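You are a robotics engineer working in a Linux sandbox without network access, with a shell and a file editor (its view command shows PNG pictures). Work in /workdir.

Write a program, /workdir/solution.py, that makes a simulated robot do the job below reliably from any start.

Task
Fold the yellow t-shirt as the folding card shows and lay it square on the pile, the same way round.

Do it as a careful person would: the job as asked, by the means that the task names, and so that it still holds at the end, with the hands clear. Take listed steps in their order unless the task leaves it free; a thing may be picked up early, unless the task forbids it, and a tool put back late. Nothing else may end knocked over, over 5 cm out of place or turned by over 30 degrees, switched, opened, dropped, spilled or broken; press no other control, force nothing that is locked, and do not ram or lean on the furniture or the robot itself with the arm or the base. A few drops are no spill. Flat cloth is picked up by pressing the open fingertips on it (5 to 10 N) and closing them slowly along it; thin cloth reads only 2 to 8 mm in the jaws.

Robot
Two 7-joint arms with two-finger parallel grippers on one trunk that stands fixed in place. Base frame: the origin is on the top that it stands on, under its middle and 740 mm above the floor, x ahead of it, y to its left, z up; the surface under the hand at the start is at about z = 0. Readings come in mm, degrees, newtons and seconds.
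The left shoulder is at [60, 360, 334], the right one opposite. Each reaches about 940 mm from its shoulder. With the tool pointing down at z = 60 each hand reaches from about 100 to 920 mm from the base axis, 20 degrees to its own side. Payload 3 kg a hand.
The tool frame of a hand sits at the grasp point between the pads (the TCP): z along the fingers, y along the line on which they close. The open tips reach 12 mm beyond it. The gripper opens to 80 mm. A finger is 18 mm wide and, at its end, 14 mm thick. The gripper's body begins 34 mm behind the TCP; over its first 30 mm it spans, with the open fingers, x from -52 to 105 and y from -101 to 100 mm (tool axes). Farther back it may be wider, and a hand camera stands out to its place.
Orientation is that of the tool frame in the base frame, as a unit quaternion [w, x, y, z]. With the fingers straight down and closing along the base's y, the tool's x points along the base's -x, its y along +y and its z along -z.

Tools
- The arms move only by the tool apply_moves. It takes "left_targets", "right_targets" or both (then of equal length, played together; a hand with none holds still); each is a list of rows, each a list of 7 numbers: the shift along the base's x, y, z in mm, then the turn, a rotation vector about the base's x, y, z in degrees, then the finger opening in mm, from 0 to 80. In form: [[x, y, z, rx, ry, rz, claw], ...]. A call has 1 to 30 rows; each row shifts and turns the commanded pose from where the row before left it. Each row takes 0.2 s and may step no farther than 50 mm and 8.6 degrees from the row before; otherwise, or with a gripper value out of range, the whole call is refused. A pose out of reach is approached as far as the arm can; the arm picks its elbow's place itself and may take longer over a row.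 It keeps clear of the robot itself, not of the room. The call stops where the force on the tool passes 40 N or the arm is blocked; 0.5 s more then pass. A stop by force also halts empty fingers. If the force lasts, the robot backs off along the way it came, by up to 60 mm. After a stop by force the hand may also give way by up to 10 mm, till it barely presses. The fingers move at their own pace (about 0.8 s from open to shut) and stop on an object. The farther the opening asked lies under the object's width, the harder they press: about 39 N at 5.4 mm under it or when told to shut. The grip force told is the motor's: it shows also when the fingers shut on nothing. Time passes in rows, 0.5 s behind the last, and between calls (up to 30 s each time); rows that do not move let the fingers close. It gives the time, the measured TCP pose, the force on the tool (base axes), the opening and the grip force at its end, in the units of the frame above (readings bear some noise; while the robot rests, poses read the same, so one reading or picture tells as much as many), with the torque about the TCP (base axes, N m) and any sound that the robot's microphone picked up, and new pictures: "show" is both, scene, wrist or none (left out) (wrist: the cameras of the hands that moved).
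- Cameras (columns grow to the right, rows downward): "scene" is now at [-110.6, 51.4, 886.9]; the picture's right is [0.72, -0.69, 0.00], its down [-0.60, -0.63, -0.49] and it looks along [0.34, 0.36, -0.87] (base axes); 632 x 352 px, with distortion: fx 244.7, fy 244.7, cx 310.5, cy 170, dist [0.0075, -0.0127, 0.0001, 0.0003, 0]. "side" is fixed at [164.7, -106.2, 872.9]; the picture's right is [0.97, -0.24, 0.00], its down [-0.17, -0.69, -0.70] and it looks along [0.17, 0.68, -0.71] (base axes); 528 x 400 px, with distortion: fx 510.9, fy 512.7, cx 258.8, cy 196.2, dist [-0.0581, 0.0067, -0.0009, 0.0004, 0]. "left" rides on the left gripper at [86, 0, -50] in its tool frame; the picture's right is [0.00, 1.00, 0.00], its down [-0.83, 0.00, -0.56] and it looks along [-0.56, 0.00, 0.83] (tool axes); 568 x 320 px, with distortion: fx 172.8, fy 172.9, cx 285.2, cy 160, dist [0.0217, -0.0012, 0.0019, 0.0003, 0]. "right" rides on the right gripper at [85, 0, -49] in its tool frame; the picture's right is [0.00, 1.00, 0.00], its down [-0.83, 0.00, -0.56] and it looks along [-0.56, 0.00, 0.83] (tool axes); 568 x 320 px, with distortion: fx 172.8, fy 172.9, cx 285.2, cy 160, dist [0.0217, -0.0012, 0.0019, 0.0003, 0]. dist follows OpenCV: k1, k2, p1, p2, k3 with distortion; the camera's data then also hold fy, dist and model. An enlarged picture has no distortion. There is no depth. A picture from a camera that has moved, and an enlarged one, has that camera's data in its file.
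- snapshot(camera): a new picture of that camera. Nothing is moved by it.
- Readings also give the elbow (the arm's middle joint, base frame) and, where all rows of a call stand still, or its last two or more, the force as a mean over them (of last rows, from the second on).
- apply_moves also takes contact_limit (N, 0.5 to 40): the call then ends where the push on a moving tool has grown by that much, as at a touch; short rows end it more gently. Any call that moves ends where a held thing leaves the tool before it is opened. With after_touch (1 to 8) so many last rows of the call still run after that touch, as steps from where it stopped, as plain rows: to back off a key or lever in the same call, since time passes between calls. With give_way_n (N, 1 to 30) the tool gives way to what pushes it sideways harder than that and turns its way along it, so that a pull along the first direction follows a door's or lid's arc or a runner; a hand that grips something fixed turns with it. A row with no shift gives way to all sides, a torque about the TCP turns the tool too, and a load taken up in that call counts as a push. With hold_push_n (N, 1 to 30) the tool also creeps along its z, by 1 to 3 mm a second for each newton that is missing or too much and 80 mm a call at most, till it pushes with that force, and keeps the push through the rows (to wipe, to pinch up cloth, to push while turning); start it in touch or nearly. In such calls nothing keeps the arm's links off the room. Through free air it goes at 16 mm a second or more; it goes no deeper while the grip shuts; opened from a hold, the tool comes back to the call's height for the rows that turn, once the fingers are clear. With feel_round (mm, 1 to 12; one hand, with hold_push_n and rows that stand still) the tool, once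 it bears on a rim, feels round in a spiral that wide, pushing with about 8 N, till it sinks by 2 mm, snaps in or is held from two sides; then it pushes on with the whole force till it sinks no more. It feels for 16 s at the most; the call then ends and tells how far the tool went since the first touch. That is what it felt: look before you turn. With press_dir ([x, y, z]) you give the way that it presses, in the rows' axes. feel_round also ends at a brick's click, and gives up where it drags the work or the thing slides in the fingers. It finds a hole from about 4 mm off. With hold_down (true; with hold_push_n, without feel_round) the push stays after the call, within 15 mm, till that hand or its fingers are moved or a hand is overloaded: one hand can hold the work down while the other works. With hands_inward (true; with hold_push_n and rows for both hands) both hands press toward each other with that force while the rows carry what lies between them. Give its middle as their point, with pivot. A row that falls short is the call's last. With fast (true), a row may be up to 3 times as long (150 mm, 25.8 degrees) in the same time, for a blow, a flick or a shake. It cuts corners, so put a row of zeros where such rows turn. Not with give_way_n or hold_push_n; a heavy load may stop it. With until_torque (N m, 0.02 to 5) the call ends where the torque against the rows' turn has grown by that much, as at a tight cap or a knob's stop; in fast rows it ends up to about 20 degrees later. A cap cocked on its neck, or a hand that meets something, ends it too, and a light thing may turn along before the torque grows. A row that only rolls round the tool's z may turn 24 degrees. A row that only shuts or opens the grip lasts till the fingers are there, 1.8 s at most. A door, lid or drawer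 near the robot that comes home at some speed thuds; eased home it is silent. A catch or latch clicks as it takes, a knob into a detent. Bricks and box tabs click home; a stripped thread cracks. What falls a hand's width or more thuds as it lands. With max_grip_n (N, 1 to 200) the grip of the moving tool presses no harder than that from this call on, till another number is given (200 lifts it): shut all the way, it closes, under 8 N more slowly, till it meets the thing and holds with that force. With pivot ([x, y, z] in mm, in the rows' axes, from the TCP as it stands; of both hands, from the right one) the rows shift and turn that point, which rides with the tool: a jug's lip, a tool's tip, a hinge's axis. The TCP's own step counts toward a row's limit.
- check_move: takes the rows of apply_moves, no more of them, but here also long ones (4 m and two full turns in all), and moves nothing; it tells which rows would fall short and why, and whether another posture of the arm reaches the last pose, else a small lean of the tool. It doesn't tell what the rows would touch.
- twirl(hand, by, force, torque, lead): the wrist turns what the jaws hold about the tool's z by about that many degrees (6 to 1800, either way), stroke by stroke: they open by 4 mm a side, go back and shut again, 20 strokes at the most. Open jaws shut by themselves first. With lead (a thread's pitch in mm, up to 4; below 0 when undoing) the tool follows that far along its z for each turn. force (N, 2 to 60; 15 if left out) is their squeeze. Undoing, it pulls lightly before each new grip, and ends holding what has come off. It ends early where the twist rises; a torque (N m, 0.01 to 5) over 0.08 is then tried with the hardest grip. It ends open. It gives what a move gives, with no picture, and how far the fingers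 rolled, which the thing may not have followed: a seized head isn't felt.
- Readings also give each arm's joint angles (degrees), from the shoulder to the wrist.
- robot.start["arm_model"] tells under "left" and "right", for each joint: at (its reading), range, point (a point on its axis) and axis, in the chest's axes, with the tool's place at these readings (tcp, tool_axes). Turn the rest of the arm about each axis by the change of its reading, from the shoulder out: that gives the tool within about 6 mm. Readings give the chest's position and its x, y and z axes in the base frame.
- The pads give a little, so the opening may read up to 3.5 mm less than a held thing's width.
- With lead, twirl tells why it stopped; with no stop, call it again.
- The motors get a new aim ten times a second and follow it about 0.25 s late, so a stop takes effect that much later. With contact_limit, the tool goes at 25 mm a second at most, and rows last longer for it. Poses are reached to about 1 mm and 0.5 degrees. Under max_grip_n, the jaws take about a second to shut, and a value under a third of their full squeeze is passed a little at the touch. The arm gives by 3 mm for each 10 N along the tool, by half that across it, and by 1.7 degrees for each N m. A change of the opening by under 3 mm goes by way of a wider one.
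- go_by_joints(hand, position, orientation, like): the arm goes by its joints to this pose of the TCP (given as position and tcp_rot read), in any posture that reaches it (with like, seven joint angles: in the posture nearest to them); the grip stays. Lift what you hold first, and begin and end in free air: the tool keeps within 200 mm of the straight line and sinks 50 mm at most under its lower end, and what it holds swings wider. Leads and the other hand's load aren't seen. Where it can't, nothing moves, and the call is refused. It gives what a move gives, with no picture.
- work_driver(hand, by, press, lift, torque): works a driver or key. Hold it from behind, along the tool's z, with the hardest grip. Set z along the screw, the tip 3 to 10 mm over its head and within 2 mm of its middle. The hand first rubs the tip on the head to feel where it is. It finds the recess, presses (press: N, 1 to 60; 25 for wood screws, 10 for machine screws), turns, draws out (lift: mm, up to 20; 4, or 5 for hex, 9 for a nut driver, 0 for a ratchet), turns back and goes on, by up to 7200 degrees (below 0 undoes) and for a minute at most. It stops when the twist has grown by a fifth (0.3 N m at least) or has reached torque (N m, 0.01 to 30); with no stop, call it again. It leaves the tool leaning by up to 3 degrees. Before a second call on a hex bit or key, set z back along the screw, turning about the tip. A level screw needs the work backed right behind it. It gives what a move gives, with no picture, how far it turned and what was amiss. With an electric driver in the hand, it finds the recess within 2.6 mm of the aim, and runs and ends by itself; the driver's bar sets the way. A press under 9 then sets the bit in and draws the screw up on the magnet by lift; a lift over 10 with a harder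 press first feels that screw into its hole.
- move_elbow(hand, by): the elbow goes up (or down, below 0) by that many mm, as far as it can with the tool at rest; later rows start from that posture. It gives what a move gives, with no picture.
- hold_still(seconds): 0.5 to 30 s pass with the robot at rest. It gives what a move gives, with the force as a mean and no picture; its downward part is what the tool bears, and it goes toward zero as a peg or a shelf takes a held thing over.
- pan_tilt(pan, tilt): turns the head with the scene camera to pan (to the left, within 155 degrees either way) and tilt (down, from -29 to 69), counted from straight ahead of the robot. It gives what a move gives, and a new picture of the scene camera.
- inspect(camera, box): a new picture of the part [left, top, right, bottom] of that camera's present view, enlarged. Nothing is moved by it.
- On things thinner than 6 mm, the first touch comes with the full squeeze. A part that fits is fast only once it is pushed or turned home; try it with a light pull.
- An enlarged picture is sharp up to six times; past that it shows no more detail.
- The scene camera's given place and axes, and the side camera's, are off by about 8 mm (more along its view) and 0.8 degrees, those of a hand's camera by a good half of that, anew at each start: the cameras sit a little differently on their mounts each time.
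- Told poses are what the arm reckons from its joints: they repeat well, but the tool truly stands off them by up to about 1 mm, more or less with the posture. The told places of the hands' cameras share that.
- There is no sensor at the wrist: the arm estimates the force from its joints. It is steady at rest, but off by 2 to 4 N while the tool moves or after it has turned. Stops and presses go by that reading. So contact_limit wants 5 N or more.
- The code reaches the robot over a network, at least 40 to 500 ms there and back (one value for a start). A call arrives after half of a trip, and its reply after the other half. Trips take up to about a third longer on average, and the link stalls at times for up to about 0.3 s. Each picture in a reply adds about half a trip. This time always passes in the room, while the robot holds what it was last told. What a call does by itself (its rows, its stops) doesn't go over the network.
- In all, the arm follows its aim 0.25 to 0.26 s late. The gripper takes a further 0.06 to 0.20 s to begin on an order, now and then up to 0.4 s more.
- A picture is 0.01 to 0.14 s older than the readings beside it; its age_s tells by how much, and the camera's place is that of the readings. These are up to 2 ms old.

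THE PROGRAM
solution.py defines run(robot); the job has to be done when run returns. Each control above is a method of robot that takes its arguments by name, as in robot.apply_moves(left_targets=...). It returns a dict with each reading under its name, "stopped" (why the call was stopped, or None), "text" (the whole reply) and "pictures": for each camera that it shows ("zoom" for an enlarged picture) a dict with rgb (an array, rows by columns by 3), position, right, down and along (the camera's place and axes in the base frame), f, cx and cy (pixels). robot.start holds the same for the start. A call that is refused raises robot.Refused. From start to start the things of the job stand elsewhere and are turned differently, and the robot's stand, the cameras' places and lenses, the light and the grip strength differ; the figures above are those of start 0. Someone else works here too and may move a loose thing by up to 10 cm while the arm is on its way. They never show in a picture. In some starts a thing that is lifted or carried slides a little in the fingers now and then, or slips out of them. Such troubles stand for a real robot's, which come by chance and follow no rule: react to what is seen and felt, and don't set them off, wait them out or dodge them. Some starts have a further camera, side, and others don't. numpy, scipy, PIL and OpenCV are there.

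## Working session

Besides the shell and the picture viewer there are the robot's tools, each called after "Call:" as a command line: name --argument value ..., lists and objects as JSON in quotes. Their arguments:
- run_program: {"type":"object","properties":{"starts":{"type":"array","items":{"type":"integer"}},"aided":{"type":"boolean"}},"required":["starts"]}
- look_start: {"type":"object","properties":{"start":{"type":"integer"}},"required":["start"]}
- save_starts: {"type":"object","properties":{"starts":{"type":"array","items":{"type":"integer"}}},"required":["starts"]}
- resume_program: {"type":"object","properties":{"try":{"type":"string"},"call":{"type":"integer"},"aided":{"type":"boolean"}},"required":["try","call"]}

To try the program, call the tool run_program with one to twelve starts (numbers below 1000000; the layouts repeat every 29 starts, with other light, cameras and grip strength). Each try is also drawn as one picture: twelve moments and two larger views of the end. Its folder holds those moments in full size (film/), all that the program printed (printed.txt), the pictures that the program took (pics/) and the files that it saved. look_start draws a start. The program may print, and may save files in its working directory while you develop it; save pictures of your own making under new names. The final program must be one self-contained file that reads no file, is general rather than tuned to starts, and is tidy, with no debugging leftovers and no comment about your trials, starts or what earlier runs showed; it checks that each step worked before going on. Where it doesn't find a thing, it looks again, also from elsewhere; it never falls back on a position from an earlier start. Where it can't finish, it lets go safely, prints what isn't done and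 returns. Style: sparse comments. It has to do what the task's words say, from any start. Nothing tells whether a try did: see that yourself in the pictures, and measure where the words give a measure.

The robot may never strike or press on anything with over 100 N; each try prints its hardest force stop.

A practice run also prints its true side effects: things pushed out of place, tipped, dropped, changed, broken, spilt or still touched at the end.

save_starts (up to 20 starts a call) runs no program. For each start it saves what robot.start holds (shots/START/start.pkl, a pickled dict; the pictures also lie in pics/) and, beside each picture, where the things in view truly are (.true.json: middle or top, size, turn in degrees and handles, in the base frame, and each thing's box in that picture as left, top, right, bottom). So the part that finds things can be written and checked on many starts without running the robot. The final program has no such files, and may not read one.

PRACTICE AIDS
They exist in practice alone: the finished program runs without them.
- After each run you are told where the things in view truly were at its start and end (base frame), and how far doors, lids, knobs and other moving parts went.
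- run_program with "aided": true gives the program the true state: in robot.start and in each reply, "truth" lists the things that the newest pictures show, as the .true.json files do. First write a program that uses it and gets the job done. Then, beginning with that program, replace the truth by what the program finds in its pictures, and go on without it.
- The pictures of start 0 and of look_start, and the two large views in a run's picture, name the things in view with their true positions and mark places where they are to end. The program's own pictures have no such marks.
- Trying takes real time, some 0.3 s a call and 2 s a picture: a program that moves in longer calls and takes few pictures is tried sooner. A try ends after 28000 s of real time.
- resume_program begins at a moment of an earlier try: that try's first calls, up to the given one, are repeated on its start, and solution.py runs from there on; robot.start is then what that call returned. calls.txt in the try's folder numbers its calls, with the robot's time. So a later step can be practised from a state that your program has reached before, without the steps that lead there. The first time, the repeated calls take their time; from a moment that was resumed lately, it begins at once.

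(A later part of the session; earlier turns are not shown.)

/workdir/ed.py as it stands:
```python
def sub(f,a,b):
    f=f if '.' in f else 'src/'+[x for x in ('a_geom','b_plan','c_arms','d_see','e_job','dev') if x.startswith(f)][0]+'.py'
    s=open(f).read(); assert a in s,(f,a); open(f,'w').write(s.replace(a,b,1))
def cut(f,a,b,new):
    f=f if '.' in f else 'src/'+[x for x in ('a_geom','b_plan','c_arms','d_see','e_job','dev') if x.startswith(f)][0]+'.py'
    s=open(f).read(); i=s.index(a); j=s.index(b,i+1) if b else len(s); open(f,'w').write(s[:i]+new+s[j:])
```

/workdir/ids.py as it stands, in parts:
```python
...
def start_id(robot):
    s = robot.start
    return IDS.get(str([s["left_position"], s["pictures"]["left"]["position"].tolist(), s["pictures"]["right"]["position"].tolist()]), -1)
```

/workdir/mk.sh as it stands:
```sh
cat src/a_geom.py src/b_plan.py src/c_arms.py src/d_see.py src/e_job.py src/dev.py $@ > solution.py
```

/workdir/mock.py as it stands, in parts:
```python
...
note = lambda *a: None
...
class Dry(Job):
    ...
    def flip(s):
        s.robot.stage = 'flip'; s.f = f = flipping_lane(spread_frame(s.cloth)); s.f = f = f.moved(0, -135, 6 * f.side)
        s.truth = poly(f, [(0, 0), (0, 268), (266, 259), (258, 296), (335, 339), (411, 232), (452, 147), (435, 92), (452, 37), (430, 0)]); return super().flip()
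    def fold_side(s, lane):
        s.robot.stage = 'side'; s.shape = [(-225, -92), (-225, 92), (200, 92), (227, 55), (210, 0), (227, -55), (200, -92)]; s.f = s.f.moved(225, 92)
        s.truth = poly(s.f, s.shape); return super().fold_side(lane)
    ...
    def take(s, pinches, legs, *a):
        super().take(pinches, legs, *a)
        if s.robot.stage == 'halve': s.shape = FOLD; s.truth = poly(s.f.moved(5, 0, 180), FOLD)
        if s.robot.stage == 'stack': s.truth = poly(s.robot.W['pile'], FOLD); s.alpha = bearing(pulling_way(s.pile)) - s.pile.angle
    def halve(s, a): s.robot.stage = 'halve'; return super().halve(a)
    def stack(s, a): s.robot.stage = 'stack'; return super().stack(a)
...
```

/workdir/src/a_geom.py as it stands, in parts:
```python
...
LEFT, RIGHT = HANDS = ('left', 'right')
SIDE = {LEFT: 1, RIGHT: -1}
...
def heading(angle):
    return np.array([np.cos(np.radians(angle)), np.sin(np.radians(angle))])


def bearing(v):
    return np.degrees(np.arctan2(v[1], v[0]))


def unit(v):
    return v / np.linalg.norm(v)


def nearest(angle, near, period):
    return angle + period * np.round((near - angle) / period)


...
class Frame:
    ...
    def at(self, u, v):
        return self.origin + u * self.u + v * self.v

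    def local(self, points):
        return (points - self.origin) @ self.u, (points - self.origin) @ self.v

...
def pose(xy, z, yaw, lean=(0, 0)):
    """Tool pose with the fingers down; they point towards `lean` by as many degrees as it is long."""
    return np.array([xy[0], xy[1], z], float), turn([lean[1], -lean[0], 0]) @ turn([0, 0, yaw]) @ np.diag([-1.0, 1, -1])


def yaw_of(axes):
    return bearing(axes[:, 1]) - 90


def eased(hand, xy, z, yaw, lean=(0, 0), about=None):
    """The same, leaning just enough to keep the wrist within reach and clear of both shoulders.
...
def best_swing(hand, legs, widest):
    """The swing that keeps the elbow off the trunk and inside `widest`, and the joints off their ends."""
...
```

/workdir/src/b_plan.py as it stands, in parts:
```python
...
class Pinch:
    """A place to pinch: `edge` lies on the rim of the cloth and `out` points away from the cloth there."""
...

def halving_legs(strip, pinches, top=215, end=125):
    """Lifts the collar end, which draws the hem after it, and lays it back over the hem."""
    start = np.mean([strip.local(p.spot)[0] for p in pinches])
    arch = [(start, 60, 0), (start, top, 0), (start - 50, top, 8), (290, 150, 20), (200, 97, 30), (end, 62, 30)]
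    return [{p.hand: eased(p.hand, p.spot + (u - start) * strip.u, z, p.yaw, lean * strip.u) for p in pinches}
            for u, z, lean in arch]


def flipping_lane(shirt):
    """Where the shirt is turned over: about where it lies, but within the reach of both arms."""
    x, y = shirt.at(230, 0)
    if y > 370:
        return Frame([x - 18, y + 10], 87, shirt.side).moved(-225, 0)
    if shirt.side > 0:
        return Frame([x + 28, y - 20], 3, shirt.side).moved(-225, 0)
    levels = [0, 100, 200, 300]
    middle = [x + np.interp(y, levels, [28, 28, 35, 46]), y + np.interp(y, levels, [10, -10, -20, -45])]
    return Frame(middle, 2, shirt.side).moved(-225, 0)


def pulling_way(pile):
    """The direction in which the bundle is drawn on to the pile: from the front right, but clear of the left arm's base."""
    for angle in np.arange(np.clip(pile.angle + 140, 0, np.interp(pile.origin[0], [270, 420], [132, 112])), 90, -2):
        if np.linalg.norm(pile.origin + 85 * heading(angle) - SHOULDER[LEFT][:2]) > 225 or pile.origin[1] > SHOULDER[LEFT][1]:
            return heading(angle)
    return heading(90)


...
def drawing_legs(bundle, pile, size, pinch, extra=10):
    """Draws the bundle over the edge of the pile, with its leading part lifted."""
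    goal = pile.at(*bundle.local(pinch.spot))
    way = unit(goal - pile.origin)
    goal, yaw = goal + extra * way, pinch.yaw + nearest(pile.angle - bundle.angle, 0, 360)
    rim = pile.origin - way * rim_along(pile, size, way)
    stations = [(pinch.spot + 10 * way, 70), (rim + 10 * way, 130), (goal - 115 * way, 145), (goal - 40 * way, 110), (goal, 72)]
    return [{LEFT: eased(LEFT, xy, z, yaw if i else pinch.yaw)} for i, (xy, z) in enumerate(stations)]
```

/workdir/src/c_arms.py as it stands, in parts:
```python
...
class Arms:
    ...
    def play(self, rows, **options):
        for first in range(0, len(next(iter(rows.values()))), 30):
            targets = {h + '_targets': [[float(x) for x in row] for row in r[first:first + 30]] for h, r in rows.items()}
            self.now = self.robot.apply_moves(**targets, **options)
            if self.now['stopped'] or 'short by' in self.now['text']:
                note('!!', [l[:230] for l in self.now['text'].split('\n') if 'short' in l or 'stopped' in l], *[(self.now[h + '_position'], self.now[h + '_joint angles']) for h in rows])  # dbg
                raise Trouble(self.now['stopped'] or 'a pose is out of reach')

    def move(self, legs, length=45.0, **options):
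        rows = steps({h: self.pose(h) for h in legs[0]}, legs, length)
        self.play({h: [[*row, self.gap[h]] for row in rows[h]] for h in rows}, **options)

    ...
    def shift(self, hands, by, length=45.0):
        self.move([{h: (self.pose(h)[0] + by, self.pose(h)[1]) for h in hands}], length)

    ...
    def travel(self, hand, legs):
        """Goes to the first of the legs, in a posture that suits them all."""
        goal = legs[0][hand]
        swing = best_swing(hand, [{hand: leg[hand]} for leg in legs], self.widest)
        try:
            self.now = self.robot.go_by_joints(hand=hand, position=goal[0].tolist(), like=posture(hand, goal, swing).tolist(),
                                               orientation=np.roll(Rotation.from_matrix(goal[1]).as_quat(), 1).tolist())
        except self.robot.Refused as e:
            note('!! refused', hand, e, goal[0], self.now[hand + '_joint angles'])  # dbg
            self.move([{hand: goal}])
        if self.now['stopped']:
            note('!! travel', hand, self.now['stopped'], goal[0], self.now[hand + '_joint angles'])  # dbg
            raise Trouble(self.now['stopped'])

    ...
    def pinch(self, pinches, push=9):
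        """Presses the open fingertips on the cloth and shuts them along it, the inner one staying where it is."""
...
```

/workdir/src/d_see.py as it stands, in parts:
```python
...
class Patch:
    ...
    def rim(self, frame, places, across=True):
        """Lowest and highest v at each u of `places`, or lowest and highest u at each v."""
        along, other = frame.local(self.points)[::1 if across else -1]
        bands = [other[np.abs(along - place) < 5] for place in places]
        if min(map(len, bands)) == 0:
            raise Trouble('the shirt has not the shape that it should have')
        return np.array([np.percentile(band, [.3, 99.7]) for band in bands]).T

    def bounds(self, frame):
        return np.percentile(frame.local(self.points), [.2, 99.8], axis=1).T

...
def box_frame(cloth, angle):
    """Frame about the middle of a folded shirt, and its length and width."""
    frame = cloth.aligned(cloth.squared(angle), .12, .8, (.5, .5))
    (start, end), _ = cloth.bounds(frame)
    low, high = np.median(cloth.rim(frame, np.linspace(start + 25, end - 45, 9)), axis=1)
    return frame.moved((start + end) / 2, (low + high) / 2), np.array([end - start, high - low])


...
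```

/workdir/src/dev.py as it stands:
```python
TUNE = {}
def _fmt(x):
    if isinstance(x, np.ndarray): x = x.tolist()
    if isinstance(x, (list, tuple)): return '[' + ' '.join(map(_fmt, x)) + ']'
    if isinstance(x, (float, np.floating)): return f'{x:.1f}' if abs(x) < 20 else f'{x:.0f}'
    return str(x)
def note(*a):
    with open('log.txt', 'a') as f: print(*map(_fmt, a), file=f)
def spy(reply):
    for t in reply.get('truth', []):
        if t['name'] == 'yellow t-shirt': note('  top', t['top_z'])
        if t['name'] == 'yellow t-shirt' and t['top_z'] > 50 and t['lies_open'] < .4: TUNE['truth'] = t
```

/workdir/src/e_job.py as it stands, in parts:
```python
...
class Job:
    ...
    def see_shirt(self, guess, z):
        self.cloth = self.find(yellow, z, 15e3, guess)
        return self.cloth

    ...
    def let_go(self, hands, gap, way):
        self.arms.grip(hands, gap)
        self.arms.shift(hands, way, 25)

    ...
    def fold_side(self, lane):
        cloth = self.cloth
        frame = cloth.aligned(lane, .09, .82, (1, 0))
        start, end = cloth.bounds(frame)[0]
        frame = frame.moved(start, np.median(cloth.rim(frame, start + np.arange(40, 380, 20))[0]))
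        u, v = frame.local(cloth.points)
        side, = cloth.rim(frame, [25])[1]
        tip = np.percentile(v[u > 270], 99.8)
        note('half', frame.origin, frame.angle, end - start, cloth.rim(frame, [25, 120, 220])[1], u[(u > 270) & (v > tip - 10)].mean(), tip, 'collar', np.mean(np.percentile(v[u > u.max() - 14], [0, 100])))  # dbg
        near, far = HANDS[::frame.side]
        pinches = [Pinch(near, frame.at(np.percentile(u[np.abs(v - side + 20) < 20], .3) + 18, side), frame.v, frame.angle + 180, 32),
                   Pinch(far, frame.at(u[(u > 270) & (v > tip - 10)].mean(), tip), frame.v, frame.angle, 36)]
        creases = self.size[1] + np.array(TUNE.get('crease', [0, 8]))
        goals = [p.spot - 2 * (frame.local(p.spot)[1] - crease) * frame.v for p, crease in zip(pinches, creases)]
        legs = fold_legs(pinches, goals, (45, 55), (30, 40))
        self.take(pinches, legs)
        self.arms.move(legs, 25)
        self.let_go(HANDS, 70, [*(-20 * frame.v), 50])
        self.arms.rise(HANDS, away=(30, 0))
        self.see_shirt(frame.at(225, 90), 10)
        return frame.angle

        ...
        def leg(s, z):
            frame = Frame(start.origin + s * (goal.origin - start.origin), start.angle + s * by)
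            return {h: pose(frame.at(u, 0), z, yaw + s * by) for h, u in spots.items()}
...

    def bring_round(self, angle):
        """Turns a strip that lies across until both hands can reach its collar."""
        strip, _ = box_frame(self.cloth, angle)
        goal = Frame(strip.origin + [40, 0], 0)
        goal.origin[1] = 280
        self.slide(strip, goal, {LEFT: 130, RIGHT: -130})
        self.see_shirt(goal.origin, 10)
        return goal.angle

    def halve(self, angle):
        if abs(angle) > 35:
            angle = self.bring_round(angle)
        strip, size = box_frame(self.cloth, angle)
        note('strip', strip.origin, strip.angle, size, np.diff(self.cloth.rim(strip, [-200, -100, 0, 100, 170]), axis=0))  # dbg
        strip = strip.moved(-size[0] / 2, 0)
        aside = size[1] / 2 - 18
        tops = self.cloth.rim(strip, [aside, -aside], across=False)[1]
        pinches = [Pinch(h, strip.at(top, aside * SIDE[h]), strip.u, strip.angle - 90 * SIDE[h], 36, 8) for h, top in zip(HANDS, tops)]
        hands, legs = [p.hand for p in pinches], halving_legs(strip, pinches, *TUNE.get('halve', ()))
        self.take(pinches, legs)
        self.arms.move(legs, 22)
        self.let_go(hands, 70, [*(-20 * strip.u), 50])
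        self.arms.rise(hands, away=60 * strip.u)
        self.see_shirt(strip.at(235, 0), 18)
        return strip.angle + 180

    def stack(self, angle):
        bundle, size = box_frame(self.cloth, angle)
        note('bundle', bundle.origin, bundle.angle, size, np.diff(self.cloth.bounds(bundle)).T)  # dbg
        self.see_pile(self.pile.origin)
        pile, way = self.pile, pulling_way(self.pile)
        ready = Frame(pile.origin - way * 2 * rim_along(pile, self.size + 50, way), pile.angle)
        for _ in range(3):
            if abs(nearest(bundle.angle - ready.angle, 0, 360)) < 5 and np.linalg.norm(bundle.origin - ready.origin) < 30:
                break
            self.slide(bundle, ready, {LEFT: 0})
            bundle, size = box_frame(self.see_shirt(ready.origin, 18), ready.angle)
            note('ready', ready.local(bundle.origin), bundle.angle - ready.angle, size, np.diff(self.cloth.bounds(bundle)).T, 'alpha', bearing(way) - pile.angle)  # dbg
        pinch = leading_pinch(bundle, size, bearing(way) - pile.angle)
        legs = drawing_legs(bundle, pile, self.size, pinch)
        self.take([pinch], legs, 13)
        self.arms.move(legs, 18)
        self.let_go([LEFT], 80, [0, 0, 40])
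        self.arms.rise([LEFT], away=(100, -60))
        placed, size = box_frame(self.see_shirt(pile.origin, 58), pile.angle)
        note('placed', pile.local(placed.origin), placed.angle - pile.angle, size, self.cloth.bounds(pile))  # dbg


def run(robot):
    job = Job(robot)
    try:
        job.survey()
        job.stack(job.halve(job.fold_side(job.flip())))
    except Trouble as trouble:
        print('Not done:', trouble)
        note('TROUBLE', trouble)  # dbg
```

```bash
cd /workdir && python - <<'EOF'
from ed import *
cut('e','    def bring_round(','    def halve(','')
cut('e','    def halve(',"        strip, size",'''    def halve(self, angle):
''')
cut('e',"        aside = size[1] / 2 - 18","        self.take(pinches, legs)\n        self.arms.move(legs, 22)",'''        if abs(strip.angle) < 35:
            aside = size[1] / 2 - 18
            tops = self.cloth.rim(strip, [aside, -aside], across=False)[1]
            pinches = [Pinch(h, strip.at(top, aside * SIDE[h]), strip.u, strip.angle - 90 * SIDE[h], 36, 8) for h, top in zip(HANDS, tops)]
        else:
            top, = self.cloth.rim(strip, [0], across=False)[1]
            pinches = [Pinch(LEFT, strip.at(top, 0), strip.u, strip.angle - 90, TUNE.get('one', 50), 8)]
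        hands, legs = [p.hand for p in pinches], halving_legs(strip, pinches, *TUNE.get('halve', ()))
''')
cut('b','def halving_legs','def flipping_lane','''def halving_legs(strip, pinches, top=215, end=105, trail=30, low=0):
    """Lifts the collar end, which draws the hem after it, and lays it back over the hem."""
    start = np.mean([strip.local(p.spot)[0] for p in pinches])
    arch = [(start, 60, 0), (start, top, 0), (start - 50, top, .25), (290, 150, .7), (200, 97, 1), (end, 62, 1)]
    if low:  # dbg
        arch = [(start - 15, 50, 0), (start - 60, 95, .2), (start - 130, top, .5), ((start + end) / 2 - 50, top, .8), (end + 60, 85, 1), (end, 62, 1)]  # dbg
    return [{p.hand: eased(p.hand, p.spot + (u - start) * strip.u, z, p.yaw, trail * lean * strip.u) for p in pinches}
            for u, z, lean in arch]


''')
sub('c',"        swing = best_swing(hand, [{hand: leg[hand]} for leg in legs], self.widest)","""        place, axes = legs[-1][hand]
        clear = eased(hand, place[:2], max(place[2], 200), yaw_of(axes))
        swing = best_swing(hand, [{hand: leg[hand]} for leg in legs] + [{hand: clear}] * (len(legs) > 1), self.widest)""")
sub('b',"    goal = pile.at(*bundle.local(pinch.spot))\n    way = unit(goal - pile.origin)\n    goal, yaw = goal + extra * way,","    goal = pile.at(*bundle.local(pinch.spot))\n    way = unit(goal - pile.origin)\n    goal, yaw = goal + extra * way + np.interp(way @ pile.u, [-.75, -.3], [13, 3]) * heading(bearing(way) - 80),")
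sub('e',"        self.let_go([LEFT], 80, [0, 0, 40])\n","""        if TUNE.get('spread'):
            place, axes = self.arms.pose(LEFT)
            self.arms.move([{LEFT: (np.r_[place[:2], 62], axes)}], 10)
            self.arms.gap[LEFT] = 50
            self.arms.play({LEFT: [[*(pinch.out * 6), 0, 0, 0, 0, g] for g in (22, 36, 50)] + [[0] * 6 + [50]] * 2})
            self.arms.shift([LEFT], [0, 0, 40], 25)
        else:
            self.let_go([LEFT], 80, [0, 0, 40])
""")
sub('e',"        job.stack(job.halve(job.fold_side(job.flip())))\n","        job.stack(job.halve(job.fold_side(job.flip())))\n        after(job)  # dbg\n")
sub('e',"    job = Job(robot)\n","    job = Job(robot)\n    setup(job)  # dbg\n")
EOF
cat > x1.py <<'EOF'
V = {3: ((215,100,30),0,'A'), 17: ((235,120,10),1,'B'), 2: ((215,100,10),1,'A'), 8: ((235,120,30),0,'B'), 12: ((215,100,30),1,'C'), 13: ((215,100,0),0,'A'),
     4: ((235,120,10),0,'C'), 14: ((215,100,10),1,'B'), 19: ((235,120,10),1,'A'), 21: ((215,100,0),0,'C'), 0: ((125,10,30,1),0,'A'), 7: ((150,40,15,1),1,'B')}
def setup(job):
    h, s, t = V[start_id(job.robot)]; TUNE.update(halve=h, spread=s, touch=t, one=68); note(h, s, t)
def report(job):
    t = TUNE.get('truth'); pile = job.pile
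    placed, size = box_frame(job.see_shirt(pile.origin, 58), pile.angle)
    note('after', pile.local(placed.origin), placed.angle - pile.angle, size, job.cloth.bounds(pile))
def after(job):
    A, pile, t = job.arms, job.pile, TUNE['touch']
    note('corners', [np.round(pile.local(np.array(c[:2]))) for c in TUNE['truth']['corners']] if 'truth' in TUNE else '')
    way = pulling_way(pile); across = heading(bearing(way) - 90)
    def go(legs, gap):
        A.travel(LEFT, legs); A.gap[LEFT] = gap
    if t == 'A':
        yaw = nearest(bearing(across), pile.angle, 180); legs = []
        for sg in (1, -1):
            a = pile.origin + 15 * way - sg * 15 * across; b = a + sg * 95 * across
            legs += [{LEFT: eased(LEFT, xy, z, yaw)} for xy, z in ((a, 110), (a, 64), (b, 64), (b, 110))]
        go([{LEFT: eased(LEFT, pile.origin, 200, yaw)}] + legs, 45)
        for k in (0, 4):
            A.move(legs[k:k + 2], 25); f = A.now['left_contact_force']; A.move(legs[k + 2:k + 3], 12); note('f', f, A.now['left_contact_force']); A.move(legs[k + 3:k + 4])
    if t == 'B':
        yaw = nearest(bearing(across) - 90, pile.angle - 30, 180)
        legs = [{LEFT: eased(LEFT, pile.origin + 15 * way, z, yaw)} for z in (200, 110, 62)]
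        go(legs, 25); A.move(legs[1:], 25); f = A.now['left_contact_force']
        A.play({LEFT: [[0] * 6 + [g] for g in (40, 55, 70, 80, 80)]}); A.gap[LEFT] = 80; note('f', f, A.now['left_contact_force']); A.shift([LEFT], [0, 0, 45])
    if t == 'C':
        yaw = nearest(pile.angle + 90, pile.angle - 30, 180)
        a = pile.at(45, 25); b = pile.at(55, 85)
        legs = [{LEFT: eased(LEFT, xy, z, yaw)} for xy, z in ((a, 200), (a, 110), (a, 61), (b, 61), (b, 110))]
        go(legs, 45); A.move(legs[1:3], 25); f = A.now['left_contact_force']; A.move(legs[3:4], 12); note('f', f, A.now['left_contact_force']); A.move(legs[4:])
    report(job)
EOF
sed -i 's/^def _fmt/def setup(job): pass\ndef after(job): pass\ndef _fmt/' src/dev.py
sh mk.sh ids.py x1.py; python -c "import solution"; python mock.py 26 3 12 9
```

```text
26 [   0. -100.] a 90 {} flip lwallJ=12 rcard=9 lreach=-4 | side lwallJ=3 | halve rjoint=1 | stack lwallJ=-4 lpile=9 lwall=-4
3 [   0. -100.] a 96 {} flip lwallJ=12 rcard=6 lreach=-4 | side lwallJ=3 | halve rjoint=1 | stack lwallJ=-19 lpile=9 lwall=-19
12 [0. 0.] a 135 {} side armsJ=14 | stack lpile=9 lwall=-8
9 [  0. 300.] a 120 {'halver': 14} flip arms=7 | halve rfrontJ=-6 arms=-14 ljoint=-112 lreach=-7 | stack lpile=9
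```

Call:
run_program --starts '[3,17,2,8,12,13,4,14,19,21,0,7]' --aided true

```text
start 3: the program ran to its end; ended at 153 s after 72 calls; force stops 1, the hardest at 40 N; side effects: child tee is still touched; picture: runs/029_start3/film.png
truly, at the start (base frame, mm): yellow t-shirt middle [436.0, -100.0, 2.0], its own corners (two of the hem, then the upper outer ends) [[193.0, 50.0, 2.0], [217.0, -282.0, 2.0], [568.0, -343.0, 3.0], [533.0, 160.0, 3.0]], the middle of its top edge [639.0, -85.0, 2.0], 100% lying open; folding card middle [657.0, 332.0, 107.0], turned -94.0 degrees; small wire guard middle [350.0, -510.0, 77.0], turned -90.0 degrees; spinner nut middle [350.0, -510.0, 61.0], turned -90.0 degrees; black thumb nut middle [264.0, -424.0, 70.0], turned -90.0 degrees; cracked propeller middle [350.0, -510.0, 40.0], turned -70.0 degrees; exhaust fan middle [350.0, -510.0, 37.0], turned -90.0 degrees; black thumb nut middle [436.0, -596.0, 70.0], turned -90.0 degrees; leaflet middle [689.0, -600.0, 133.0], turned -90.0 degrees; folded red t-shirt middle [273.0, 223.0, 31.0], turned -96.0 degrees
truly, at the end (base frame, mm): yellow t-shirt middle [250.0, 221.0, 55.0], its own corners (two of the hem, then the upper outer ends) [[338.0, 238.0, 48.0], [326.0, 166.0, 59.0], [235.0, 141.0, 52.0], [247.0, 315.0, 62.0]], the middle of its top edge [363.0, 196.0, 45.0], 27% lying open; folded red t-shirt middle [273.0, 224.0, 31.0], turned -96.0 degrees; folded blue t-shirt middle [283.0, 221.0, 10.0], turned -98.0 degrees; small wire guard middle [350.0, -510.0, 77.0], turned -90.0 degrees; spinner nut middle [350.0, -510.0, 61.0], turned -90.0 degrees; black thumb nut middle [264.0, -424.0, 70.0], turned -90.0 degrees; black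 thumb nut middle [436.0, -596.0, 70.0], turned -90.0 degrees; cracked propeller middle [350.0, -510.0, 40.0], turned -70.0 degrees; exhaust fan middle [350.0, -510.0, 37.0], turned -90.0 degrees; folding card middle [657.0, 332.0, 107.0], turned -94.0 degrees
Not done: stopped in row 6 (left hand): the force on the tool passed its limit at 40 N (the readings are from after the stop); the commanded pose is now the measured one

start 17: the program ran to its end; ended at 167 s after 77 calls; force stops 0; side effects: none; picture: runs/029_start17/film.png
truly, at the start (base frame, mm): yellow t-shirt middle [436.0, -99.0, 2.0], its own corners (two of the hem, then the upper outer ends) [[193.0, 50.0, 2.0], [217.0, -282.0, 2.0], [568.0, -343.0, 3.0], [533.0, 160.0, 3.0]], the middle of its top edge [639.0, -85.0, 2.0], 100% lying open; small wire guard middle [350.0, -510.0, 77.0], turned -90.0 degrees; black thumb nut middle [436.0, -596.0, 70.0], turned -90.0 degrees; spinner nut middle [350.0, -510.0, 61.0], turned -90.0 degrees; cracked propeller middle [350.0, -510.0, 40.0], turned -70.0 degrees; exhaust fan middle [350.0, -510.0, 37.0], turned -90.0 degrees; leaflet middle [689.0, -600.0, 133.0], turned -90.0 degrees; black thumb nut middle [264.0, -424.0, 70.0], turned -90.0 degrees; folding card middle [627.0, 349.0, 107.0], turned -85.0 degrees; scrap tray middle [472.0, -750.0, 13.0], turned -90.0 degrees
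truly, at the end (base frame, mm): yellow t-shirt middle [274.0, 195.0, 55.0], its own corners (two of the hem, then the upper outer ends) [[373.0, 231.0, 48.0], [359.0, 165.0, 54.0], [278.0, 92.0, 55.0], [267.0, 247.0, 56.0]], the middle of its top edge [386.0, 187.0, 39.0], 27% lying open; small wire guard middle [350.0, -510.0, 77.0], turned -90.0 degrees; spinner nut middle [350.0, -510.0, 61.0], turned -90.0 degrees; black thumb nut middle [264.0, -424.0, 70.0], turned -90.0 degrees; black thumb nut middle [436.0, -596.0, 70.0], turned -90.0 degrees; folded red t-shirt middle [270.0, 192.0, 31.0], turned -90.0 degrees; cracked propeller middle [350.0, -510.0, 40.0], turned -70.0 degrees; exhaust fan middle [350.0, -510.0, 37.0], turned -90.0 degrees; folded blue t-shirt middle [280.0, 192.0, 10.0], turned -93.0 degrees

start 2: the program ran to its end; ended at 180 s after 81 calls; force stops 0; side effects: none; picture: runs/029_start2/film.png
truly, at the start (base frame, mm): yellow t-shirt middle [436.0, 1.0, 2.0], its own corners (two of the hem, then the upper outer ends) [[193.0, 150.0, 2.0], [217.0, -182.0, 2.0], [568.0, -243.0, 3.0], [533.0, 260.0, 3.0]], the middle of its top edge [639.0, 15.0, 2.0], 100% lying open; folding card middle [676.0, 372.0, 107.0], turned -86.0 degrees; folded red t-shirt middle [343.0, 393.0, 31.0], turned -120.0 degrees; folded blue t-shirt middle [352.0, 395.0, 10.0], turned -123.0 degrees; leaflet middle [689.0, -500.0, 133.0], turned -90.0 degrees; small wire guard middle [350.0, -410.0, 77.0], turned -90.0 degrees; black thumb nut middle [436.0, -496.0, 70.0], turned -90.0 degrees; spinner nut middle [350.0, -410.0, 61.0], turned -90.0 degrees; cracked propeller middle [350.0, -410.0, 40.0], turned -70.0 degrees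; exhaust fan middle [350.0, -410.0, 37.0], turned -90.0 degrees; black thumb nut middle [264.0, -324.0, 70.0], turned -90.0 degrees
truly, at the end (base frame, mm): yellow t-shirt middle [333.0, 396.0, 53.0], its own corners (two of the hem, then the upper outer ends) [[424.0, 344.0, 55.0], [353.0, 295.0, 49.0], [373.0, 399.0, 49.0], [412.0, 470.0, 50.0]], the middle of its top edge [392.0, 338.0, 47.0], 29% lying open; small wire guard middle [350.0, -410.0, 77.0], turned -90.0 degrees; black thumb nut middle [436.0, -496.0, 70.0], turned -90.0 degrees; spinner nut middle [350.0, -410.0, 61.0], turned -90.0 degrees; cracked propeller middle [350.0, -410.0, 40.0], turned -70.0 degrees; exhaust fan middle [350.0, -410.0, 37.0], turned -90.0 degrees; black thumb nut middle [264.0, -324.0, 70.0], turned -90.0 degrees; folded red t-shirt middle [343.0, 393.0, 31.0], turned -120.0 degrees; folded blue t-shirt middle [352.0, 395.0, 10.0], turned -123.0 degrees; leaflet middle [689.0, -500.0, 133.0], turned -90.0 degrees; folding card middle [676.0, 372.0, 107.0], turned -86.0 degrees

start 8: the program ran to its end; ended at 183 s after 75 calls; force stops 0; side effects: none; picture: runs/029_start8/film.png
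truly, at the start (base frame, mm): yellow t-shirt middle [436.0, 0.0, 2.0], its own corners (two of the hem, then the upper outer ends) [[193.0, 150.0, 2.0], [217.0, -182.0, 2.0], [568.0, -243.0, 3.0], [533.0, 260.0, 3.0]], the middle of its top edge [639.0, 15.0, 2.0], 100% lying open; small wire guard middle [350.0, -410.0, 77.0], turned -90.0 degrees; spinner nut middle [350.0, -410.0, 61.0], turned -90.0 degrees; black thumb nut middle [264.0, -324.0, 70.0], turned -90.0 degrees; cracked propeller middle [350.0, -410.0, 40.0], turned -70.0 degrees; exhaust fan middle [350.0, -410.0, 37.0], turned -90.0 degrees; black thumb nut middle [436.0, -496.0, 70.0], turned -90.0 degrees; folded red t-shirt middle [422.0, 392.0, 31.0], turned -78.0 degrees; folded blue t-shirt middle [432.0, 404.0, 10.0], turned -81.0 degrees; folding card middle [684.0, 407.0, 107.0], turned -92.0 degrees; leaflet middle [689.0, -500.0, 133.0], turned -90.0 degrees
truly, at the end (base frame, mm): yellow t-shirt middle [431.0, 337.0, 43.0], its own corners (two of the hem, then the upper outer ends) [[533.0, 281.0, 22.0], [520.0, 243.0, 8.0], [458.0, 309.0, 49.0], [443.0, 409.0, 43.0]], the middle of its top edge [511.0, 401.0, 43.0], 33% lying open; small wire guard middle [350.0, -410.0, 77.0], turned -90.0 degrees; black thumb nut middle [436.0, -496.0, 70.0], turned -90.0 degrees; spinner nut middle [350.0, -410.0, 61.0], turned -90.0 degrees; cracked propeller middle [350.0, -410.0, 40.0], turned -70.0 degrees; exhaust fan middle [350.0, -410.0, 37.0], turned -90.0 degrees; black thumb nut middle [264.0, -324.0, 70.0], turned -90.0 degrees; folded red t-shirt middle [420.0, 397.0, 31.0], turned -78.0 degrees; folding card middle [684.0, 407.0, 107.0], turned -92.0 degrees; folded blue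 t-shirt middle [432.0, 405.0, 10.0], turned -81.0 degrees; leaflet middle [689.0, -500.0, 133.0], turned -90.0 degrees

start 12: the program ran to its end; ended at 163 s after 80 calls; force stops 0; side effects: none; picture: runs/029_start12/film.png
truly, at the start (base frame, mm): yellow t-shirt middle [436.0, 0.0, 2.0], its own corners (two of the hem, then the upper outer ends) [[193.0, 150.0, 2.0], [217.0, -182.0, 2.0], [568.0, -243.0, 3.0], [533.0, 260.0, 3.0]], the middle of its top edge [639.0, 15.0, 2.0], 100% lying open; folding card middle [642.0, 457.0, 107.0], turned -88.0 degrees; leaflet middle [689.0, -500.0, 133.0], turned -90.0 degrees; small wire guard middle [350.0, -410.0, 77.0], turned -90.0 degrees; folded red t-shirt middle [342.0, 416.0, 31.0], turned -102.0 degrees; black thumb nut middle [436.0, -496.0, 70.0], turned -90.0 degrees; spinner nut middle [350.0, -410.0, 61.0], turned -90.0 degrees; folded blue t-shirt middle [351.0, 415.0, 10.0], turned -105.0 degrees; cracked propeller middle [350.0, -410.0, 40.0], turned -70.0 degrees; exhaust fan middle [350.0, -410.0, 37.0], turned -90.0 degrees; black thumb nut middle [264.0, -324.0, 70.0], turned -90.0 degrees
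truly, at the end (base frame, mm): yellow t-shirt middle [346.0, 466.0, 48.0], its own corners (two of the hem, then the upper outer ends) [[445.0, 477.0, 51.0], [433.0, 410.0, 48.0], [373.0, 508.0, 60.0], [360.0, 527.0, 37.0]], the middle of its top edge [455.0, 465.0, 50.0], 28% lying open; small wire guard middle [350.0, -410.0, 77.0], turned -90.0 degrees; black thumb nut middle [436.0, -496.0, 70.0], turned -90.0 degrees; spinner nut middle [350.0, -410.0, 61.0], turned -90.0 degrees; cracked propeller middle [350.0, -410.0, 40.0], turned -70.0 degrees; exhaust fan middle [350.0, -410.0, 37.0], turned -90.0 degrees; folded red t-shirt middle [342.0, 417.0, 31.0], turned -102.0 degrees; black thumb nut middle [264.0, -324.0, 70.0], turned -90.0 degrees; folded blue t-shirt middle [352.0, 415.0, 10.0], turned -105.0 degrees; folding card middle [642.0, 457.0, 107.0], turned -88.0 degrees; leaflet middle [689.0, -500.0, 133.0], turned -90.0 degrees

start 13: the program ran to its end; ended at 31 s after 14 calls; force stops 1, the hardest at 42 N; side effects: child tee is still touched; picture: runs/029_start13/film.png
truly, at the start (base frame, mm): yellow t-shirt middle [436.0, 0.0, 2.0], its own corners (two of the hem, then the upper outer ends) [[193.0, 150.0, 2.0], [217.0, -182.0, 2.0], [568.0, -243.0, 3.0], [533.0, 260.0, 3.0]], the middle of its top edge [639.0, 15.0, 2.0], 100% lying open; folding card middle [668.0, 418.0, 107.0], turned -96.0 degrees; leaflet middle [689.0, -500.0, 133.0], turned -90.0 degrees; small wire guard middle [350.0, -410.0, 77.0], turned -90.0 degrees; black thumb nut middle [436.0, -496.0, 70.0], turned -90.0 degrees; cracked propeller middle [350.0, -410.0, 40.0], turned -70.0 degrees; exhaust fan middle [350.0, -410.0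, 37.0], turned -90.0 degrees; folded red t-shirt middle [351.0, 371.0, 31.0], turned -88.0 degrees; black thumb nut middle [264.0, -324.0, 70.0], turned -90.0 degrees; folded blue t-shirt middle [361.0, 376.0, 10.0], turned -91.0 degrees
truly, at the end (base frame, mm): yellow t-shirt middle [436.0, 0.0, 2.0], its own corners (two of the hem, then the upper outer ends) [[193.0, 150.0, 2.0], [217.0, -181.0, 2.0], [568.0, -243.0, 3.0], [533.0, 260.0, 3.0]], the middle of its top edge [638.0, 14.0, 2.0], 100% lying open; black thumb nut middle [264.0, -324.0, 70.0], turned -90.0 degrees; exhaust fan middle [350.0, -410.0, 37.0], turned -90.0 degrees; cracked propeller middle [350.0, -410.0, 40.0], turned -70.0 degrees; small wire guard middle [350.0, -410.0, 77.0], turned -90.0 degrees; leaflet middle [689.0, -500.0, 133.0], turned -90.0 degrees; black thumb nut middle [436.0, -496.0, 70.0], turned -90.0 degrees
Not done: stopped in row 4 (right hand): the force on the tool passed its limit at 42 N (the readings are from after the stop); the commanded pose is now the measured one

start 4: the program ran to its end; ended at 36 s after 15 calls; force stops 1, the hardest at 40 N; side effects: child tee is still touched; picture: runs/029_start4/film.png
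truly, at the start (base frame, mm): yellow t-shirt middle [436.0, 100.0, 2.0], its own corners (two of the hem, then the upper outer ends) [[193.0, 250.0, 2.0], [217.0, -82.0, 2.0], [568.0, -143.0, 3.0], [533.0, 360.0, 3.0]], the middle of its top edge [639.0, 115.0, 2.0], 100% lying open; folding card middle [662.0, 548.0, 107.0], turned -88.0 degrees; leaflet middle [689.0, -400.0, 133.0], turned -90.0 degrees; folded red t-shirt middle [292.0, 453.0, 31.0], turned -64.0 degrees; folded blue t-shirt middle [299.0, 459.0, 10.0], turned -67.0 degrees; small wire guard middle [350.0, -310.0, 77.0], turned -90.0 degrees; black thumb nut middle [436.0, -396.0, 70.0], turned -90.0 degrees; cracked propeller middle [350.0, -310.0, 40.0], turned -70.0 degrees; exhaust fan middle [350.0, -310.0, 37.0], turned -90.0 degrees
truly, at the end (base frame, mm): yellow t-shirt middle [438.0, 98.0, 3.0], its own corners (two of the hem, then the upper outer ends) [[197.0, 247.0, 2.0], [216.0, -47.0, 3.0], [574.0, -124.0, 4.0], [536.0, 355.0, 2.0]], the middle of its top edge [639.0, 108.0, 2.0], 100% lying open; exhaust fan middle [350.0, -310.0, 37.0], turned -90.0 degrees; cracked propeller middle [350.0, -310.0, 40.0], turned -70.0 degrees; small wire guard middle [350.0, -310.0, 77.0], turned -90.0 degrees; leaflet middle [689.0, -400.0, 133.0], turned -90.0 degrees
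Not done: stopped in row 5 (right hand): the force on the tool passed its limit at 40 N (the readings are from after the stop); the commanded pose is now the measured one

start 14: the program ran to its end; ended at 164 s after 79 calls; force stops 0; side effects: none; picture: runs/029_start14/film.png
truly, at the start (base frame, mm): yellow t-shirt middle [436.0, 200.0, 2.0], its own corners (two of the hem, then the upper outer ends) [[193.0, 350.0, 2.0], [217.0, 18.0, 2.0], [568.0, -43.0, 3.0], [533.0, 460.0, 3.0]], the middle of its top edge [639.0, 215.0, 2.0], 100% lying open; folded red t-shirt middle [241.0, 547.0, 31.0], turned -85.0 degrees; small wire guard middle [350.0, -210.0, 77.0], turned -90.0 degrees; folding card middle [689.0, 535.0, 107.0], turned -90.0 degrees; spinner nut middle [350.0, -210.0, 61.0], turned -90.0 degrees; folded blue t-shirt middle [253.0, 555.0, 10.0], turned -87.0 degrees; cracked propeller middle [350.0, -210.0, 40.0], turned -70.0 degrees; exhaust fan middle [350.0, -210.0, 37.0], turned -90.0 degrees; black thumb nut middle [436.0, -296.0, 70.0], turned -90.0 degrees
truly, at the end (base frame, mm): yellow t-shirt middle [238.0, 550.0, 54.0], its own corners (two of the hem, then the upper outer ends) [[329.0, 552.0, 50.0], [342.0, 521.0, 46.0], [231.0, 549.0, 59.0], [257.0, 634.0, 49.0]], the middle of its top edge [343.0, 556.0, 60.0], 27% lying open; black thumb nut middle [436.0, -296.0, 70.0], turned -90.0 degrees; folded red t-shirt middle [241.0, 547.0, 31.0], turned -85.0 degrees; folded blue t-shirt middle [253.0, 555.0, 10.0], turned -87.0 degrees; small wire guard middle [350.0, -210.0, 77.0], turned -90.0 degrees; scrap tray middle [472.0, -450.0, 13.0], turned -90.0 degrees; spinner nut middle [350.0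, -210.0, 61.0], turned -90.0 degrees; new propeller middle [270.0, -435.0, 13.0], turned -93.0 degrees; cracked propeller middle [350.0, -210.0, 40.0], turned -70.0 degrees; exhaust fan middle [350.0, -210.0, 37.0], turned -90.0 degrees; leaflet middle [689.0, -300.0, 133.0], turned -90.0 degrees

start 19: the program ran to its end; ended at 203 s after 93 calls; force stops 0; side effects: none; picture: runs/029_start19/film.png
truly, at the start (base frame, mm): yellow t-shirt middle [436.0, 201.0, 2.0], its own corners (two of the hem, then the upper outer ends) [[193.0, 350.0, 2.0], [217.0, 18.0, 2.0], [568.0, -43.0, 3.0], [533.0, 460.0, 3.0]], the middle of its top edge [638.0, 215.0, 2.0], 100% lying open; folded red t-shirt middle [214.0, 555.0, 31.0], turned -90.0 degrees; folded blue t-shirt middle [224.0, 557.0, 10.0], turned -93.0 degrees; folding card middle [652.0, 621.0, 107.0], turned -87.0 degrees; leaflet middle [689.0, -300.0, 133.0], turned -90.0 degrees; small wire guard middle [350.0, -210.0, 77.0], turned -90.0 degrees; black thumb nut middle [436.0, -296.0, 70.0], turned -90.0 degrees; cracked propeller middle [350.0, -210.0, 40.0], turned -70.0 degrees; exhaust fan middle [350.0, -210.0, 37.0], turned -90.0 degrees; black thumb nut middle [264.0, -124.0, 70.0], turned -90.0 degrees
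truly, at the end (base frame, mm): yellow t-shirt middle [191.0, 518.0, 51.0], its own corners (two of the hem, then the upper outer ends) [[285.0, 618.0, 51.0], [323.0, 554.0, 55.0], [210.0, 593.0, 55.0], [161.0, 486.0, 49.0]], the middle of its top edge [234.0, 434.0, 34.0], 33% lying open; black thumb nut middle [436.0, -296.0, 70.0], turned -90.0 degrees; folded red t-shirt middle [212.0, 559.0, 31.0], turned -88.0 degrees; small wire guard middle [350.0, -210.0, 77.0], turned -90.0 degrees; folded blue t-shirt middle [225.0, 558.0, 10.0], turned -92.0 degrees; scrap tray middle [472.0, -450.0, 13.0], turned -90.0 degrees; spinner nut middle [350.0, -210.0, 61.0], turned -90.0 degrees; new propeller middle [270.0, -435.0, 13.0], turned -93.0 degrees; cracked propeller middle [350.0, -210.0, 40.0], turned -70.0 degrees; exhaust fan middle [350.0, -210.0, 37.0], turned -90.0 degrees; leaflet middle [689.0, -300.0, 133.0], turned -90.0 degrees

start 21: the program ran to its end; ended at 62 s after 27 calls; force stops 0; side effects: none; picture: runs/029_start21/film.png
truly, at the start (base frame, mm): yellow t-shirt middle [436.0, 300.0, 2.0], its own corners (two of the hem, then the upper outer ends) [[193.0, 450.0, 2.0], [217.0, 118.0, 2.0], [568.0, 57.0, 3.0], [533.0, 560.0, 3.0]], the middle of its top edge [639.0, 315.0, 2.0], 100% lying open; small wire guard middle [350.0, -110.0, 77.0], turned -90.0 degrees; spinner nut middle [350.0, -110.0, 61.0], turned -90.0 degrees; black thumb nut middle [264.0, -24.0, 70.0], turned -90.0 degrees; folded red t-shirt middle [260.0, 601.0, 31.0], turned -119.0 degrees; black thumb nut middle [436.0, -196.0, 70.0], turned -90.0 degrees; cracked propeller middle [350.0, -110.0, 40.0], turned -70.0 degrees; exhaust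 fan middle [350.0, -110.0, 37.0], turned -90.0 degrees; folded blue t-shirt middle [268.0, 604.0, 10.0], turned -122.0 degrees; folding card middle [649.0, 738.0, 107.0], turned -94.0 degrees; leaflet middle [689.0, -200.0, 133.0], turned -90.0 degrees
truly, at the end (base frame, mm): yellow t-shirt middle [484.0, 240.0, 6.0], its own corners (two of the hem, then the upper outer ends) [[268.0, 99.0, 2.0], [258.0, 286.0, 7.0], [583.0, 256.0, 5.0], [594.0, 34.0, 1.0]], the middle of its top edge [677.0, 283.0, 2.0], 76% lying open; small wire guard middle [350.0, -110.0, 77.0], turned -90.0 degrees; spinner nut middle [350.0, -110.0, 61.0], turned -90.0 degrees; black thumb nut middle [264.0, -24.0, 70.0], turned -90.0 degrees; cracked propeller middle [350.0, -110.0, 40.0], turned -70.0 degrees; exhaust fan middle [350.0, -110.0, 37.0], turned -90.0 degrees; black thumb nut middle [436.0, -196.0, 70.0], turned -90.0 degrees; leaflet middle [689.0, -200.0, 133.0], turned -90.0 degrees; new propeller middle [270.0, -335.0, 13.0], turned -93.0 degrees; scrap tray middle [472.0, -350.0, 13.0], turned -90.0 degrees
Not done: a pose is out of reach

start 0: the program crashed; ended at 105 s after 42 calls; force stops 0; side effects: child tee is still touched; picture: runs/029_start0/film.png
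truly, at the start (base frame, mm): yellow t-shirt middle [436.0, 451.0, 2.0], its own corners (two of the hem, then the upper outer ends) [[193.0, 600.0, 2.0], [217.0, 268.0, 2.0], [568.0, 207.0, 3.0], [533.0, 710.0, 3.0]], the middle of its top edge [638.0, 465.0, 2.0], 100% lying open; leaflet middle [689.0, -50.0, 133.0], turned -90.0 degrees; black thumb nut middle [436.0, -46.0, 70.0], turned -90.0 degrees; small wire guard middle [350.0, 40.0, 77.0], turned -90.0 degrees; spinner nut middle [350.0, 40.0, 61.0], turned -90.0 degrees; cracked propeller middle [350.0, 40.0, 40.0], turned -70.0 degrees; exhaust fan middle [350.0, 40.0, 37.0], turned -90.0 degrees; black thumb nut middle [264.0, 126.0, 70.0], turned -90.0 degrees; scrap tray middle [472.0, -200.0, 13.0], turned -90.0 degrees
truly, at the end (base frame, mm): yellow t-shirt middle [408.0, 462.0, 7.0], its own corners (two of the hem, then the upper outer ends) [[430.0, 234.0, 21.0], [361.0, 238.0, 13.0], [419.0, 594.0, 3.0], [391.0, 565.0, 27.0]], the middle of its top edge [425.0, 662.0, 2.0], 52% lying open; folded red t-shirt middle [275.0, 783.0, 31.0], turned -83.0 degrees; folded blue t-shirt middle [287.0, 792.0, 10.0], turned -85.0 degrees; folding card middle [648.0, 874.0, 107.0], turned -96.0 degrees; worm shaft middle [390.0, -640.0, 19.0], turned -90.0 degrees; shaft rest middle [390.0, -640.0, 11.0], turned -90.0 degrees
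Traceback (most recent call last):
  File "solution.py", line 656, in run
    job.stack(job.halve(job.fold_side(job.flip())))
              ~~~~~~~~~^^^^^^^^^^^^^^^^^^^^^^^^^^^
  File "solution.py", line 615, in halve
    self.take(pinches, legs)
    ~~~~~~~~~^^^^^^^^^^^^^^^
  File "solution.py", line 536, in take
    self.arms.pinch(pinches, push)
    ~~~~~~~~~~~~~~~^^^^^^^^^^^^^^^
  File "solution.py", line 355, in pinch
    self.move(approach(pinches)[1:3])
    ~~~~~~~~~^^^^^^^^^^^^^^^^^^^^^^^^
  File "solution.py", line 294, in move
    self.play({h: [[*row, self.gap[h]] for row in rows[h]] for h in rows}, **options)
    ~~~~~~~~~^^^^^^^^^^^^^^^^^^^^^^^^^^^^^^^^^^^^^^^^^^^^^^^^^^^^^^^^^^^^^^^^^^^^^^^^
  File "solution.py", line 287, in play
    self.now = self.robot.apply_moves(**targets, **options)
               ~~~~~~~~~~~~~~~~~~~~~~^^^^^^^^^^^^^^^^^^^^^^
Refused: 82.0 is not a number from 0 to 80

start 7: the program ran to its end; ended at 188 s after 77 calls; force stops 0; side effects: none; picture: runs/029_start7/film.png
truly, at the start (base frame, mm): yellow t-shirt middle [402.0, 426.0, 2.0], its own corners (two of the hem, then the upper outer ends) [[161.0, 578.0, 2.0], [181.0, 246.0, 2.0], [532.0, 181.0, 3.0], [501.0, 684.0, 3.0]], the middle of its top edge [604.0, 438.0, 2.0], 100% lying open; leaflet middle [639.0, -50.0, 133.0], turned -90.0 degrees; black thumb nut middle [386.0, -46.0, 70.0], turned -90.0 degrees; small wire guard middle [300.0, 40.0, 77.0], turned -90.0 degrees; spinner nut middle [300.0, 40.0, 61.0], turned -90.0 degrees; cracked propeller middle [300.0, 40.0, 40.0], turned -70.0 degrees; exhaust fan middle [300.0, 40.0, 37.0], turned -90.0 degrees; scrap tray middle [422.0, -200.0, 13.0], turned -90.0 degrees; black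 thumb nut middle [214.0, 126.0, 70.0], turned -90.0 degrees
truly, at the end (base frame, mm): yellow t-shirt middle [276.0, 828.0, 55.0], its own corners (two of the hem, then the upper outer ends) [[345.0, 922.0, 59.0], [404.0, 877.0, 44.0], [297.0, 851.0, 70.0], [350.0, 874.0, 51.0]], the middle of its top edge [188.0, 817.0, 64.0], 28% lying open; folded red t-shirt middle [273.0, 839.0, 31.0], turned -56.0 degrees; folded blue t-shirt middle [278.0, 844.0, 10.0], turned -59.0 degrees; worm shaft middle [340.0, -640.0, 19.0], turned -90.0 degrees; folding card middle [630.0, 899.0, 107.0], turned -90.0 degrees
```

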